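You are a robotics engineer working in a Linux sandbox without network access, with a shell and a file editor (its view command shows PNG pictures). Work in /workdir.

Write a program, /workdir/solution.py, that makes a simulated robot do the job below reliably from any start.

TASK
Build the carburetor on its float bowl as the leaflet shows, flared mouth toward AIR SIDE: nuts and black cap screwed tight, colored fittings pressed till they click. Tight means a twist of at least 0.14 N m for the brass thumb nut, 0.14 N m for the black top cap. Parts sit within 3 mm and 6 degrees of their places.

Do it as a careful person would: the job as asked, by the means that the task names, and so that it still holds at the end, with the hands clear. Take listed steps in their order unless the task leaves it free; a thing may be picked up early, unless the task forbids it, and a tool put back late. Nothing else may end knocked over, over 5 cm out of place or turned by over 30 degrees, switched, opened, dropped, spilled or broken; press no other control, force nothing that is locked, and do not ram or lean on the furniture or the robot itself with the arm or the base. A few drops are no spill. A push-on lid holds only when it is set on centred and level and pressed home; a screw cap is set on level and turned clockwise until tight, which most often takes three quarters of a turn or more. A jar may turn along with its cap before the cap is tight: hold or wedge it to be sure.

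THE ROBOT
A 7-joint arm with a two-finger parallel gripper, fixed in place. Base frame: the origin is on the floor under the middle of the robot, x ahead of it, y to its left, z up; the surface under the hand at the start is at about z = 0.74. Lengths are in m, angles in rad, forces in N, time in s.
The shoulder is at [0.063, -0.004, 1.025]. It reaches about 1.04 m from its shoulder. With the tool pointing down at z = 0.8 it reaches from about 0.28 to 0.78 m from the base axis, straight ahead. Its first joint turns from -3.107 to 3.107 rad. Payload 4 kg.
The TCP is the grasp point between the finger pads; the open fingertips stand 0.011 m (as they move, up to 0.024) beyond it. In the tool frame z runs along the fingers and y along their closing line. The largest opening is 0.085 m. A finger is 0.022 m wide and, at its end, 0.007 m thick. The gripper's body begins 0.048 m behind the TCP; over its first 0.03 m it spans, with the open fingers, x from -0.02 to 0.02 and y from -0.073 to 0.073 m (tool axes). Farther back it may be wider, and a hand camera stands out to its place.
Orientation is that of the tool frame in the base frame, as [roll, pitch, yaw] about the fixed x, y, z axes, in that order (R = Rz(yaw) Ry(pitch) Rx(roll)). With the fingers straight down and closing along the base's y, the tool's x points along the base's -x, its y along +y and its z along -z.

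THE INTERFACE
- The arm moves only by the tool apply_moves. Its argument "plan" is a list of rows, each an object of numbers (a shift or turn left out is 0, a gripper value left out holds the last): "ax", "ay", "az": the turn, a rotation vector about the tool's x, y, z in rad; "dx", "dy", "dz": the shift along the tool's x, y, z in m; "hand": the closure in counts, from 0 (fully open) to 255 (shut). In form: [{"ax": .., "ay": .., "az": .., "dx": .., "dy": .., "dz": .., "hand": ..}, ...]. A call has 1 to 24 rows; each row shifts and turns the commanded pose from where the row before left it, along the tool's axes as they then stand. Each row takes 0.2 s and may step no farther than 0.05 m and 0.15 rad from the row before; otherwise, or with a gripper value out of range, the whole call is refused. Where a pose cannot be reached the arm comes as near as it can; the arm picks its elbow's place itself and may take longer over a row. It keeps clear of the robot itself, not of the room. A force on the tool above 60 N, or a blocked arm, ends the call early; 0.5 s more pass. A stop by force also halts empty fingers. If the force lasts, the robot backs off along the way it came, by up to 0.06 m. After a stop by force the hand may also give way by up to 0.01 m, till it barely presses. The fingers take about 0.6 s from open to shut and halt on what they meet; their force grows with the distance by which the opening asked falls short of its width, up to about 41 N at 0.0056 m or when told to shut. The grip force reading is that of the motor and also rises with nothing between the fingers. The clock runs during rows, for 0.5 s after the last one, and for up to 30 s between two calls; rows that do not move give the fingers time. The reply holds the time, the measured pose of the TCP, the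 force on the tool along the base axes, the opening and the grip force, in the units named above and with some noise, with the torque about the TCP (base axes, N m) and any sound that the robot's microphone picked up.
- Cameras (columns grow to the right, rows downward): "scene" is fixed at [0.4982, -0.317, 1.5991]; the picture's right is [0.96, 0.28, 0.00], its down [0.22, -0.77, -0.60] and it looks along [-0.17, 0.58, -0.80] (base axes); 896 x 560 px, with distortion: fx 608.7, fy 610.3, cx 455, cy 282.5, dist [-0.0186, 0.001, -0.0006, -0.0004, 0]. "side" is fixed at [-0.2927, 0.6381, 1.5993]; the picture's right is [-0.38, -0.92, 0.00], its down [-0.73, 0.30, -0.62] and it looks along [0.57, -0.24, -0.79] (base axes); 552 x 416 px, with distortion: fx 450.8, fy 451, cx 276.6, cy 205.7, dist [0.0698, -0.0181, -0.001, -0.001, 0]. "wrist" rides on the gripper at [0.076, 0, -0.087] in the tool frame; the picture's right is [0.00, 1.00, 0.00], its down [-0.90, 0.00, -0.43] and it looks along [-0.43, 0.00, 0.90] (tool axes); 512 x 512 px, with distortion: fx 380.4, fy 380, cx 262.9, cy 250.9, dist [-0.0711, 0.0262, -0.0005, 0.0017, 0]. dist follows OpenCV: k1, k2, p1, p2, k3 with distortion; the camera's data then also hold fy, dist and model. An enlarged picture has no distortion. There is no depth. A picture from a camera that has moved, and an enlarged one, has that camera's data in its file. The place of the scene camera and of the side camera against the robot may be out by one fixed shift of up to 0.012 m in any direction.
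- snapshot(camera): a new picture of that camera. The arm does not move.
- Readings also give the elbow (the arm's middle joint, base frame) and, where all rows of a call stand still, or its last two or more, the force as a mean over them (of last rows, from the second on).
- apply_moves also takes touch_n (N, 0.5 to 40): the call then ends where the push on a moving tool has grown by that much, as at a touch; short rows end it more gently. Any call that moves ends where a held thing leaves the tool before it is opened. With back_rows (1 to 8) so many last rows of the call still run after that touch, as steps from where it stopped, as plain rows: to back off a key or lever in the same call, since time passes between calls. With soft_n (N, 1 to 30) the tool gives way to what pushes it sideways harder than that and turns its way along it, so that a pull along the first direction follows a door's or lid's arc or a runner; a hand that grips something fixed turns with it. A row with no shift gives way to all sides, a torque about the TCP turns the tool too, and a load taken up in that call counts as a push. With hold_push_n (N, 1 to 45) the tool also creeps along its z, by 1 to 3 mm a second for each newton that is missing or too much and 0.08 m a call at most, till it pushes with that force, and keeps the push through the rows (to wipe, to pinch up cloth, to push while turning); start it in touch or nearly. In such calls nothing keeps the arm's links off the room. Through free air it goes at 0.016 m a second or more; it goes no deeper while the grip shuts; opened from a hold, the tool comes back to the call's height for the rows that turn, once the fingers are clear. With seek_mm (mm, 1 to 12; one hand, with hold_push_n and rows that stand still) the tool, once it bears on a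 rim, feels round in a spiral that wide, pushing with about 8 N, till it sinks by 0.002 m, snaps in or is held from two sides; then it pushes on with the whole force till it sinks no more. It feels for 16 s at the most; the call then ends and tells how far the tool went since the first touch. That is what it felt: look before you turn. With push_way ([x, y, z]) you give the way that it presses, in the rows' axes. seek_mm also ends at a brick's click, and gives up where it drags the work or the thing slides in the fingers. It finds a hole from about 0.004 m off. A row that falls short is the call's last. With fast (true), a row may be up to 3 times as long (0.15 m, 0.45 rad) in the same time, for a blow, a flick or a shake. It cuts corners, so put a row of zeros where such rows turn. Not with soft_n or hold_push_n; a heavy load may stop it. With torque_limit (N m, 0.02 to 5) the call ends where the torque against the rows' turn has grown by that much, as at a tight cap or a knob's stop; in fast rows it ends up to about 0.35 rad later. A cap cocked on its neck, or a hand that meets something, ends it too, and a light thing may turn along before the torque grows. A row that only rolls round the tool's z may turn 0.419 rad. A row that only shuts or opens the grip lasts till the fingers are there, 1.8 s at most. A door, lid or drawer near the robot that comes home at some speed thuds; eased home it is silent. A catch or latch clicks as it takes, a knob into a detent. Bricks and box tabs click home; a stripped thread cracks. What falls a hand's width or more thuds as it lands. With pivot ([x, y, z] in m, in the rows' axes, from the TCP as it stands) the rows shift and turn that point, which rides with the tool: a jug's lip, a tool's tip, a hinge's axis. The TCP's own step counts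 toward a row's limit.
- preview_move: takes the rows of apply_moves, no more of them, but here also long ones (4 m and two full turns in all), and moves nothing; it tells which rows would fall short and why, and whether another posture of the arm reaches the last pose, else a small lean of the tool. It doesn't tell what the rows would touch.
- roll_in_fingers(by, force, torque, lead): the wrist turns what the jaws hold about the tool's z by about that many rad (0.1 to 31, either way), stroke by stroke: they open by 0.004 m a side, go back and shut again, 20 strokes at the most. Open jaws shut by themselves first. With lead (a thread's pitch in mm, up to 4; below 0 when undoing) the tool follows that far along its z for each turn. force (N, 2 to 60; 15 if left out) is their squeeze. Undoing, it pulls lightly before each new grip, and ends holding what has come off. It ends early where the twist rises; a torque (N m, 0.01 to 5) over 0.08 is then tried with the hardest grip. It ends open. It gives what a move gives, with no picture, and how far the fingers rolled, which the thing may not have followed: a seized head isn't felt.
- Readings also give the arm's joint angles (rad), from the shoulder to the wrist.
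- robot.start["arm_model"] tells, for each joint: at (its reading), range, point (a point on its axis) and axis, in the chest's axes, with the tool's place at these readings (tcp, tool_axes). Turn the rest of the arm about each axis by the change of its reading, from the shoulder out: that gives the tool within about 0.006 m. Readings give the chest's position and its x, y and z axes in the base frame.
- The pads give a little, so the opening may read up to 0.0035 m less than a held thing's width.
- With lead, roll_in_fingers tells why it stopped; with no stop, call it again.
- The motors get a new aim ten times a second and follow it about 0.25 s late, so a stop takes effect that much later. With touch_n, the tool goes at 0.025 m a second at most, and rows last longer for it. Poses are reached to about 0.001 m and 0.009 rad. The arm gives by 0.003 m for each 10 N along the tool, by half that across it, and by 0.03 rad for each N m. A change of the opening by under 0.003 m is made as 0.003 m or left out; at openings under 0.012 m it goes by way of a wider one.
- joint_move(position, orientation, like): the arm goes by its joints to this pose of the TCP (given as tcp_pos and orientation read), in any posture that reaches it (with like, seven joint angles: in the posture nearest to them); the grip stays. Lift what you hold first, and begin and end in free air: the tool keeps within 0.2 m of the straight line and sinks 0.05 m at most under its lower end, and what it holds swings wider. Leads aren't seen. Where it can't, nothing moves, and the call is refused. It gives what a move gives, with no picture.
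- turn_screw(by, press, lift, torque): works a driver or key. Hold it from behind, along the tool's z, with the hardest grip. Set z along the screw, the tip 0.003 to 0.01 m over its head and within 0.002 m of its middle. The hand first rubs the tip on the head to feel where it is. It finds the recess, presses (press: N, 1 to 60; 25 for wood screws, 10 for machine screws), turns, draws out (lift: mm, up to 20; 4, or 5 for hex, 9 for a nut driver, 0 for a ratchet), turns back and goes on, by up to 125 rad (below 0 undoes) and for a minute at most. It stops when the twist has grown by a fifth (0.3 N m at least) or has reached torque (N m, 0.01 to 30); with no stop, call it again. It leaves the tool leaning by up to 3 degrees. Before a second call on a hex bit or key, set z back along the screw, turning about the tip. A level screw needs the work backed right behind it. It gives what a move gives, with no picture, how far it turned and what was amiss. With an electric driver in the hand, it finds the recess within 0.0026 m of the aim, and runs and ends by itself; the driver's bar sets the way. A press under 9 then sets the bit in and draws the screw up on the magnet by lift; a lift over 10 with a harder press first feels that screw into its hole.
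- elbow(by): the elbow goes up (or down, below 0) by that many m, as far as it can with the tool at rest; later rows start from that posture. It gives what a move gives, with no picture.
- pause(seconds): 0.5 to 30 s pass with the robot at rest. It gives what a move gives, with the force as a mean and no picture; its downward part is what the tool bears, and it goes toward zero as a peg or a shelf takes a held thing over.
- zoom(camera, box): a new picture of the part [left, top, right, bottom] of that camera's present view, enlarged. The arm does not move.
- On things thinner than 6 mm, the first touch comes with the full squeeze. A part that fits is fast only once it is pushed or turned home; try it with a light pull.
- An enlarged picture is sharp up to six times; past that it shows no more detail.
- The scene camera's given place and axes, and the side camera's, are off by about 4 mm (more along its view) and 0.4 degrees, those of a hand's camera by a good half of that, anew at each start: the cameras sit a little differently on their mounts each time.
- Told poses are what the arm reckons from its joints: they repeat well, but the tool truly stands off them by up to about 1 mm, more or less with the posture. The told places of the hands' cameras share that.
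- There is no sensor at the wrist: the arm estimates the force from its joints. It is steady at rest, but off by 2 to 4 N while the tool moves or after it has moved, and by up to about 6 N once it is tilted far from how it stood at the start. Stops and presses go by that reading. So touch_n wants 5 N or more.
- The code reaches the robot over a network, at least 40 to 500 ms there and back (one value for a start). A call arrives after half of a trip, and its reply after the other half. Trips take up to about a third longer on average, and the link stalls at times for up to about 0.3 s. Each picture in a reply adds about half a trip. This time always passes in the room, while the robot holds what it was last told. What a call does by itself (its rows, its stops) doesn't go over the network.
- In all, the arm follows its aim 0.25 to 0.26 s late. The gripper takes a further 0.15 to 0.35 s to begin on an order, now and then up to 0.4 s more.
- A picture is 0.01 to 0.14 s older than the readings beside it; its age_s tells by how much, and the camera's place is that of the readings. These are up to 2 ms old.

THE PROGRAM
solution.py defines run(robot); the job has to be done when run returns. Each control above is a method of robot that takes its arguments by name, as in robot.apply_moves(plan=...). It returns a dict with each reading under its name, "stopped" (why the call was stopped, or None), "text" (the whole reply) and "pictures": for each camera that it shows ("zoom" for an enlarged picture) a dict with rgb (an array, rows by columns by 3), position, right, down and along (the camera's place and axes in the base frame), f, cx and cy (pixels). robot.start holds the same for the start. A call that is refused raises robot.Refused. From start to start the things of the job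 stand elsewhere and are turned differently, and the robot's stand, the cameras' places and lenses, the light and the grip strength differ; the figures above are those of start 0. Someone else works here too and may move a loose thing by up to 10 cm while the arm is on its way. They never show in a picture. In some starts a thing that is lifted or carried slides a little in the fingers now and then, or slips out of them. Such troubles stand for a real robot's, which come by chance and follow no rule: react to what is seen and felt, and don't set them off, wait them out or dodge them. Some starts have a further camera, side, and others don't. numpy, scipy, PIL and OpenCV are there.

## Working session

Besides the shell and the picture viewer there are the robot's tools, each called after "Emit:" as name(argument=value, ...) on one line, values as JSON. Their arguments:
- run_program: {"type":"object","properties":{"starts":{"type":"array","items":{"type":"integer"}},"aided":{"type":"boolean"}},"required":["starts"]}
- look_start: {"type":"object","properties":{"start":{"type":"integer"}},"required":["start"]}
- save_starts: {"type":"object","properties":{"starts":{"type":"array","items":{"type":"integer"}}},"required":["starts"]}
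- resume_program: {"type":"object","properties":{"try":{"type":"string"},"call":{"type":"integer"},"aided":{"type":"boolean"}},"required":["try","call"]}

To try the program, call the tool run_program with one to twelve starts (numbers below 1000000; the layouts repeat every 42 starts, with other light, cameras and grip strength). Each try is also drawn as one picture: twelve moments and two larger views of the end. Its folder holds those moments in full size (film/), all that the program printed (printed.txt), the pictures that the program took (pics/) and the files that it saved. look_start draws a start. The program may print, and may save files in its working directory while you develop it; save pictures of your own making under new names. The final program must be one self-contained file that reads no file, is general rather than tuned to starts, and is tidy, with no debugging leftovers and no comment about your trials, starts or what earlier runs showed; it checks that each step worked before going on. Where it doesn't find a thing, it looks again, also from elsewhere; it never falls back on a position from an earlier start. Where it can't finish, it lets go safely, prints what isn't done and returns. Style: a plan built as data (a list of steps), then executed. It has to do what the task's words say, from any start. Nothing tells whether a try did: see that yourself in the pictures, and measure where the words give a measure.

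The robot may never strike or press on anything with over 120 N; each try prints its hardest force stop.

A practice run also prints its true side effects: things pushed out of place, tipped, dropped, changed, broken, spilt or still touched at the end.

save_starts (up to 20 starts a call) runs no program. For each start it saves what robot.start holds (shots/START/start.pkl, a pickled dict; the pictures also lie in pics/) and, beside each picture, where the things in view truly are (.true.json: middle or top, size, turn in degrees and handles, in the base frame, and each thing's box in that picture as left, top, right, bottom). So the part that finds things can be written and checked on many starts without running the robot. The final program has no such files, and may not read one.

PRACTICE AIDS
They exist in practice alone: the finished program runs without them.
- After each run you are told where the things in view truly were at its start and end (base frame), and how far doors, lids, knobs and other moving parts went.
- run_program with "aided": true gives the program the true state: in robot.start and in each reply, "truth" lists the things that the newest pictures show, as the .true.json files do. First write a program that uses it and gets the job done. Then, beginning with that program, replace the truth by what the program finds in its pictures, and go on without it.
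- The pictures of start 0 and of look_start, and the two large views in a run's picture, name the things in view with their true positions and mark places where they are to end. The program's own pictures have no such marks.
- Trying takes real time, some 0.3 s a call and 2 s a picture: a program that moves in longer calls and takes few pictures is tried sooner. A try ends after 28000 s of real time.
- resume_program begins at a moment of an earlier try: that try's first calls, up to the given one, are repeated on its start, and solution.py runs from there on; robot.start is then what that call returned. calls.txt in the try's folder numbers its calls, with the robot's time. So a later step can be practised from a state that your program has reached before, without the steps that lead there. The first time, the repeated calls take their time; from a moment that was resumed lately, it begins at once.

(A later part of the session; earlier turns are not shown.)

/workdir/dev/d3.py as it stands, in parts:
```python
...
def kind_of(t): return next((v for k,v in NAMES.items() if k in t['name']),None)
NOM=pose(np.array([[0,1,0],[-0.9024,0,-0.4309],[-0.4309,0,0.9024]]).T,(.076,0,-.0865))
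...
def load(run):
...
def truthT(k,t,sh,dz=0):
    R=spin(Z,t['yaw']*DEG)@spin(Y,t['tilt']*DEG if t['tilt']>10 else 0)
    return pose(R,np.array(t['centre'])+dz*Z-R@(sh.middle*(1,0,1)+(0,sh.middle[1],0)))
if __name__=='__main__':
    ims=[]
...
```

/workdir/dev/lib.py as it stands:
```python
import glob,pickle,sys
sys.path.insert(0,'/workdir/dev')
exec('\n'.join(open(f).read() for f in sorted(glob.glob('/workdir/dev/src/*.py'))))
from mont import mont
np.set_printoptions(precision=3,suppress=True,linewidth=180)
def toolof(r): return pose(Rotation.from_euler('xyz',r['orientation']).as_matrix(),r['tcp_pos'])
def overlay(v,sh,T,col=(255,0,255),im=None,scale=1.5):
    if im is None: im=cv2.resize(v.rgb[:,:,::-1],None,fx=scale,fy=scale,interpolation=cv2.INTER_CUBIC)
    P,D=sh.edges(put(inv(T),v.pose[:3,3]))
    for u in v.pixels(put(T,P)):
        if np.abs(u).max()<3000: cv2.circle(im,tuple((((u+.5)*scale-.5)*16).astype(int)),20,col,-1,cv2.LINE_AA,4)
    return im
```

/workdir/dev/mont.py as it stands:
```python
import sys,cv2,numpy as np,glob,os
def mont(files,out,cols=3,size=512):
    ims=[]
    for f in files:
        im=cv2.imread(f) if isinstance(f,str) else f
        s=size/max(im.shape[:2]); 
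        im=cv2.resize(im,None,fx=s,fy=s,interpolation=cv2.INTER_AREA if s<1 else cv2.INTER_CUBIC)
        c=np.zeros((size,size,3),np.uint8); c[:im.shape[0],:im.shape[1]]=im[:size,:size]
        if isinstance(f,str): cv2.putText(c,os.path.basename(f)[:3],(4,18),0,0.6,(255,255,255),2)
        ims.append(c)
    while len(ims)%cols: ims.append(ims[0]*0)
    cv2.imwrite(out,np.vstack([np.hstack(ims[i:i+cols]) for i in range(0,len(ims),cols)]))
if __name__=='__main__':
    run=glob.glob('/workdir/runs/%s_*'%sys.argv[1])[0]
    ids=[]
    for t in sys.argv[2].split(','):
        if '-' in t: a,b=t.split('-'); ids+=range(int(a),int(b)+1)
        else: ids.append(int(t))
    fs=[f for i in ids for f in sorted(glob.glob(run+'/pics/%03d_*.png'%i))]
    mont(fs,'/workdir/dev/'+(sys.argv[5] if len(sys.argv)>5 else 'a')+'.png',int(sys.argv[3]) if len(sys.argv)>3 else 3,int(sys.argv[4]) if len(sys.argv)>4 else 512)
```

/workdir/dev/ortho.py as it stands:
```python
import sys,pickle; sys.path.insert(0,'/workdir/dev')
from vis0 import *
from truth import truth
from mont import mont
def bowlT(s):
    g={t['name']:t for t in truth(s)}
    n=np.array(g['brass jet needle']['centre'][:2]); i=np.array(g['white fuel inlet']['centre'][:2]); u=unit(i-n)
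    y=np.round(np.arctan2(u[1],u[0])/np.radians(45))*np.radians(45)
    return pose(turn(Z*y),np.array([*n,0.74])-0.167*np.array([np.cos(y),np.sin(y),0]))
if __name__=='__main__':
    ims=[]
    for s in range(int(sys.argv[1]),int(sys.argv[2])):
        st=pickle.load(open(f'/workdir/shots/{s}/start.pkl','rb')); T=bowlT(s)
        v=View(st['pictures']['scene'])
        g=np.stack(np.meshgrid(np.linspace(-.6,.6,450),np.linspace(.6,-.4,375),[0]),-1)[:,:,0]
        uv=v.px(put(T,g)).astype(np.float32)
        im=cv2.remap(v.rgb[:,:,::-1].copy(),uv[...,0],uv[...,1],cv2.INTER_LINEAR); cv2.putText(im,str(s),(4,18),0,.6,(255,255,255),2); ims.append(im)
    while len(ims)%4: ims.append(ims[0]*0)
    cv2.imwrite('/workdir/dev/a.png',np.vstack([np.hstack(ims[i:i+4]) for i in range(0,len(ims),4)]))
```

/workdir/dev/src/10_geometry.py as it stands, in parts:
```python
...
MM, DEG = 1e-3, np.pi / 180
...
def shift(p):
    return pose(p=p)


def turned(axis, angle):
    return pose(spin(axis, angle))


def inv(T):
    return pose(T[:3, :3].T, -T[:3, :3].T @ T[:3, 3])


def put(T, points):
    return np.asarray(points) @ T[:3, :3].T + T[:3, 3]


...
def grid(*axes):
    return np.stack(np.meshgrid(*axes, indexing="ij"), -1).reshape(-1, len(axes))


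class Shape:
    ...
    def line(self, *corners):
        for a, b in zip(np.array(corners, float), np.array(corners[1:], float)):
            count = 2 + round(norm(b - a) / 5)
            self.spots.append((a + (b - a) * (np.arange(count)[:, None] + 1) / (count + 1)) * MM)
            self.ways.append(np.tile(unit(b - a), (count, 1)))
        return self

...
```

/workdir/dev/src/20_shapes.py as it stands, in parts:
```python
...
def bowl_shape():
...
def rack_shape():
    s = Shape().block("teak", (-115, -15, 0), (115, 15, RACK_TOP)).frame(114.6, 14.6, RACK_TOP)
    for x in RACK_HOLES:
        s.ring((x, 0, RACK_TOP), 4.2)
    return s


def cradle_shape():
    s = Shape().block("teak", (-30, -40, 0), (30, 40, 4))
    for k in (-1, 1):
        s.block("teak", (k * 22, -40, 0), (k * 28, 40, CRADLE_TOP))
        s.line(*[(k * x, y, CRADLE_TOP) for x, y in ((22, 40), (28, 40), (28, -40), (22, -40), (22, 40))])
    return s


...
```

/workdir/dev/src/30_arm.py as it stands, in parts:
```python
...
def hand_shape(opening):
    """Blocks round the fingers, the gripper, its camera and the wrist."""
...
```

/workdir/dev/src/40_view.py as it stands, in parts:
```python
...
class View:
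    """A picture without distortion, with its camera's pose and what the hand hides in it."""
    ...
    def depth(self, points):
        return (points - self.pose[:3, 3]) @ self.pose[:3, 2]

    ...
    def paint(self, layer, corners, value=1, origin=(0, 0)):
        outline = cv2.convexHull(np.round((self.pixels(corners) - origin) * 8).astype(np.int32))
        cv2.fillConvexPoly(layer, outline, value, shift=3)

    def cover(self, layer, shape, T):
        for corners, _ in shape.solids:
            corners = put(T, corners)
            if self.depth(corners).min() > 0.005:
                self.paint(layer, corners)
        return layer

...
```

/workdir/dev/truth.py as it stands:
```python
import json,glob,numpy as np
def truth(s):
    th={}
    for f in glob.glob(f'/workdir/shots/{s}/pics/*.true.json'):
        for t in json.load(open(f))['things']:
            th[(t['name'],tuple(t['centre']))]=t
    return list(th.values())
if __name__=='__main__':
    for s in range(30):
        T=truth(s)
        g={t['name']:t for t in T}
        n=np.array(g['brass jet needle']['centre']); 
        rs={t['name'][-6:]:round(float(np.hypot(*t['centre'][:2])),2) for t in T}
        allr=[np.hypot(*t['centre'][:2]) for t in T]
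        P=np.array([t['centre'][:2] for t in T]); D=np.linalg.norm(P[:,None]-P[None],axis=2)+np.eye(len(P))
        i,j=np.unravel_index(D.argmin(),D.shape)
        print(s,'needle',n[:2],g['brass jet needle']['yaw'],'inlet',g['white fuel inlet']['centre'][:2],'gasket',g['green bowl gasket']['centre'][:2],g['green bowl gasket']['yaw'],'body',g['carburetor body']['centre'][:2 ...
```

```bash
cd /workdir/dev; cat > d5.py <<'E'
from d3 import *
import json
from truth import truth
from ortho import bowlT
def filview(f):
    j=json.load(open(f[:-4]+'.json')); j['rgb']=cv2.imread(f)[:,:,::-1].copy(); v=View(j)
    v.tool=v.told@inv(NOM); v.cover(v.blind,hand_shape(.085),v.tool); return v
def scene(s,V):
    "true things fitted to the views"
    B=bowlT(s); out=[('bowl',bowl_shape(),B),('rack',rack_shape(),B@shift((.255,0,0)))]
    for t in truth(s):
        k=kind_of(t)
        if k is None: continue
        sh=globals()[k+'_shape'](); T=truthT(k,t,sh,-.001); c=put(T,sh.middle)
        if k in('nut','choke'): T=shift(c)@turned(Z,{'nut':180,'choke':280}[k]*DEG)@shift(-c)@T
        out.append((k,sh,T))
        if k=='gasket': out.append(('cradle',cradle_shape(),T@shift((0,0,-.014))))
    return out
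def feats(v):
    l=np.log(v.smooth+10); return np.dstack([l[...,0]-l[...,1],l[...,2]-l[...,1],l[...,1]])
if __name__=='__main__':
    S={}
    for run in ('011_start29','011_start2','010_start17','010_start22','010_start3','010_start20','010_start9'):
        s=int(run.split('start')[1])
        if run.startswith('011'):
            D=load(run); V=D['survey']+[v for k,t,Vs in D['sets'] for v in Vs]
        else: V=[filview(f) for f in sorted(glob.glob(f'/workdir/runs/{run}/pics/*wrist.png'))[1:]]
        th=scene(s,V); B=th[0][2]; F=[feats(v) for v in V]; L=[]
        for v in V:
            lab=np.zeros(v.blind.shape,np.uint8); names=['none','table']
            v.paint(lab,put(B,grid((-.5,.48),(-.29,.08),[0])),1) if v.focal<400 else lab.fill(0)
            pieces=[(put(T,c),(k,col)) for k,sh,T in th for c,col in sh.solids]
            for c,n in sorted(pieces,key=lambda p:-v.depth(p[0]).mean()+.05*(p[1][0]=='needle')*0):
                if v.depth(c).min()<.02: continue
                if n not in names: names.append(n)
                v.paint(lab,c,names.index(n))
            lab[v.blind>0]=0; L.append((lab,names))
        ref=np.median(np.vstack([f[l==1] for f,(l,n) in zip(F,L)]),0)
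        for v,f,(l,names) in zip(V,F,L):
            for i,n in enumerate(names[1:],1):
                m=cv2.erode((l==i).astype(np.uint8),np.ones((2*(5 if v.focal>400 or i==1 else 2)+1,)*2))>0
                x=f[m]-ref
                if len(x): S.setdefault(n,[]).append(x[np.random.randint(len(x),size=min(len(x),3000 if i==1 else 200))])
    ims=[]
    for n,x in S.items():
        x=np.vstack(x); print(n,len(x),*[np.round(np.percentile(x[:,j],[1,10,50,90,99]),2) for j in range(3)])
        im=np.full((300,300,3),255,np.uint8); 
        for k in np.arange(-2,2.1,.5): cv2.line(im,(int(130+k*80),0),(int(130+k*80),300),(200,)*3 if k else (0,0,0)); cv2.line(im,(0,int(110-k*80)),(300,int(110-k*80)),(200,)*3 if k else (0,0,0))
        u=np.clip((130+x[:,0]*80).astype(int),0,299); w=np.clip((110-x[:,1]*80).astype(int),0,299)
        im[w,u]=cv2.applyColorMap(np.clip((x[:,2]+2)/2.8*255,0,255).astype(np.uint8)[:,None],cv2.COLORMAP_JET)[:,0]; cv2.putText(im,str(n),(4,290),0,.5,(0,0,0),1); ims.append(im)
    mont(ims,'a.png',6,300); pickle.dump(S,open('colours.pkl','wb'))
E
python3 d5.py
```

```text
table 117000 [-0.17 -0.06 -0.    0.04  0.07] [-0.21 -0.06  0.    0.03  0.06] [-0.73 -0.32  0.01  0.16  0.26]
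('body', 'steel') 5807 [0.08 0.18 0.21 0.24 0.32] [-0.17  0.04  0.13  0.16  0.18] [-1.27 -0.6   0.09  0.49  0.61]
('cradle', 'teak') 5048 [0.05 0.44 0.61 0.77 0.98] [-1.06 -0.5  -0.14  0.03  0.1 ] [-1.36 -0.81 -0.14  0.19  0.39]
('choke', 'blue') 2200 [-1.29 -1.05 -0.43  0.03  0.38] [-0.64 -0.    0.71  0.8   0.82] [-1.38 -0.75 -0.24  0.01  0.26]
('choke', 'brass') 1598 [-0.51  0.11  0.43  0.52  0.58] [-1.85 -1.68 -0.93  0.28  0.77] [-1.14 -0.69 -0.14  0.36  0.54]
('boot', 'red') 3946 [0.75 1.19 1.45 1.66 1.83] [-0.66 -0.43 -0.14  0.03  0.07] [-2.25 -1.45 -0.89 -0.57 -0.4 ]
('bowl', 'wood') 6200 [0.2  0.27 0.32 0.38 0.45] [-1.26 -0.21 -0.05  0.02  0.15] [-1.07 -0.24  0.31  0.48  0.59]
('nut', 'brass') 6195 [0.11 0.34 0.41 0.5  0.59] [-1.89 -1.55 -0.62 -0.25 -0.09] [-0.92 -0.54  0.09  0.35  0.57]
('cap', 'black') 5375 [-0.08  0.18  0.23  0.34  0.44] [-0.49 -0.02  0.16  0.18  0.2 ] [-2.09 -1.52 -0.6  -0.22 -0.12]
('spring', 'wire') 4549 [-0.39 -0.03  0.17  0.2   0.25] [-0.58 -0.1   0.15  0.18  0.21] [-1.87 -1.22 -0.27  0.22  0.43]
('rack', 'teak') 8800 [0.23 0.61 0.74 0.83 0.9 ] [-1.29 -0.96 -0.42 -0.12  0.02] [-1.28 -0.9  -0.41 -0.11  0.11]
('gasket', 'mint') 5200 [-0.65 -0.49 -0.4  -0.3   0.15] [-0.39 -0.26 -0.2  -0.17 -0.1 ] [-0.66 -0.06  0.33  0.46  0.53]
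('vent', 'brass') 3244 [0.29 0.36 0.4  0.49 0.67] [-2.42 -1.96 -0.76 -0.42 -0.2 ] [-0.75 -0.09  0.3   0.46  0.55]
('bowl', 'steel') 5200 [0.18 0.2  0.23 0.31 0.36] [-0.13 -0.04  0.13  0.16  0.18] [-0.9  -0.32  0.17  0.56  0.67]
('needle', 'brass') 1699 [0.31 0.38 0.51 0.72 0.86] [-1.91 -1.75 -1.13 -0.22 -0.07] [-0.97 -0.74 -0.34  0.31  0.52]
('inlet', 'steel') 2084 [0.19 0.23 0.26 0.37 0.56] [-0.22 -0.02  0.08  0.11  0.13] [-0.62 -0.21  0.29  0.55  0.62]
('slide', 'mirror') 3055 [-0.68 -0.53 -0.3  -0.17  0.01] [-0.69 -0.48 -0.27 -0.13 -0.09] [-1.08 -0.92 -0.62 -0.32 -0.22]
('cap', 'brass') 1370 [0.27 0.34 0.46 0.53 0.59] [-1.78 -1.49 -0.91 -0.14  0.04] [-1.72 -1.37 -0.25  0.4   0.52]
('slide', 'dusk') 3682 [0.09 0.33 0.67 0.85 0.99] [-1.82 -1.4  -0.66  0.04  0.16] [-2.32 -1.55 -1.04 -0.31  0.35]
('float', 'black') 8200 [0.04 0.22 0.27 0.36 0.48] [-0.71 -0.39  0.1   0.13  0.15] [-2.   -1.7  -0.53 -0.23 -0.13]
```

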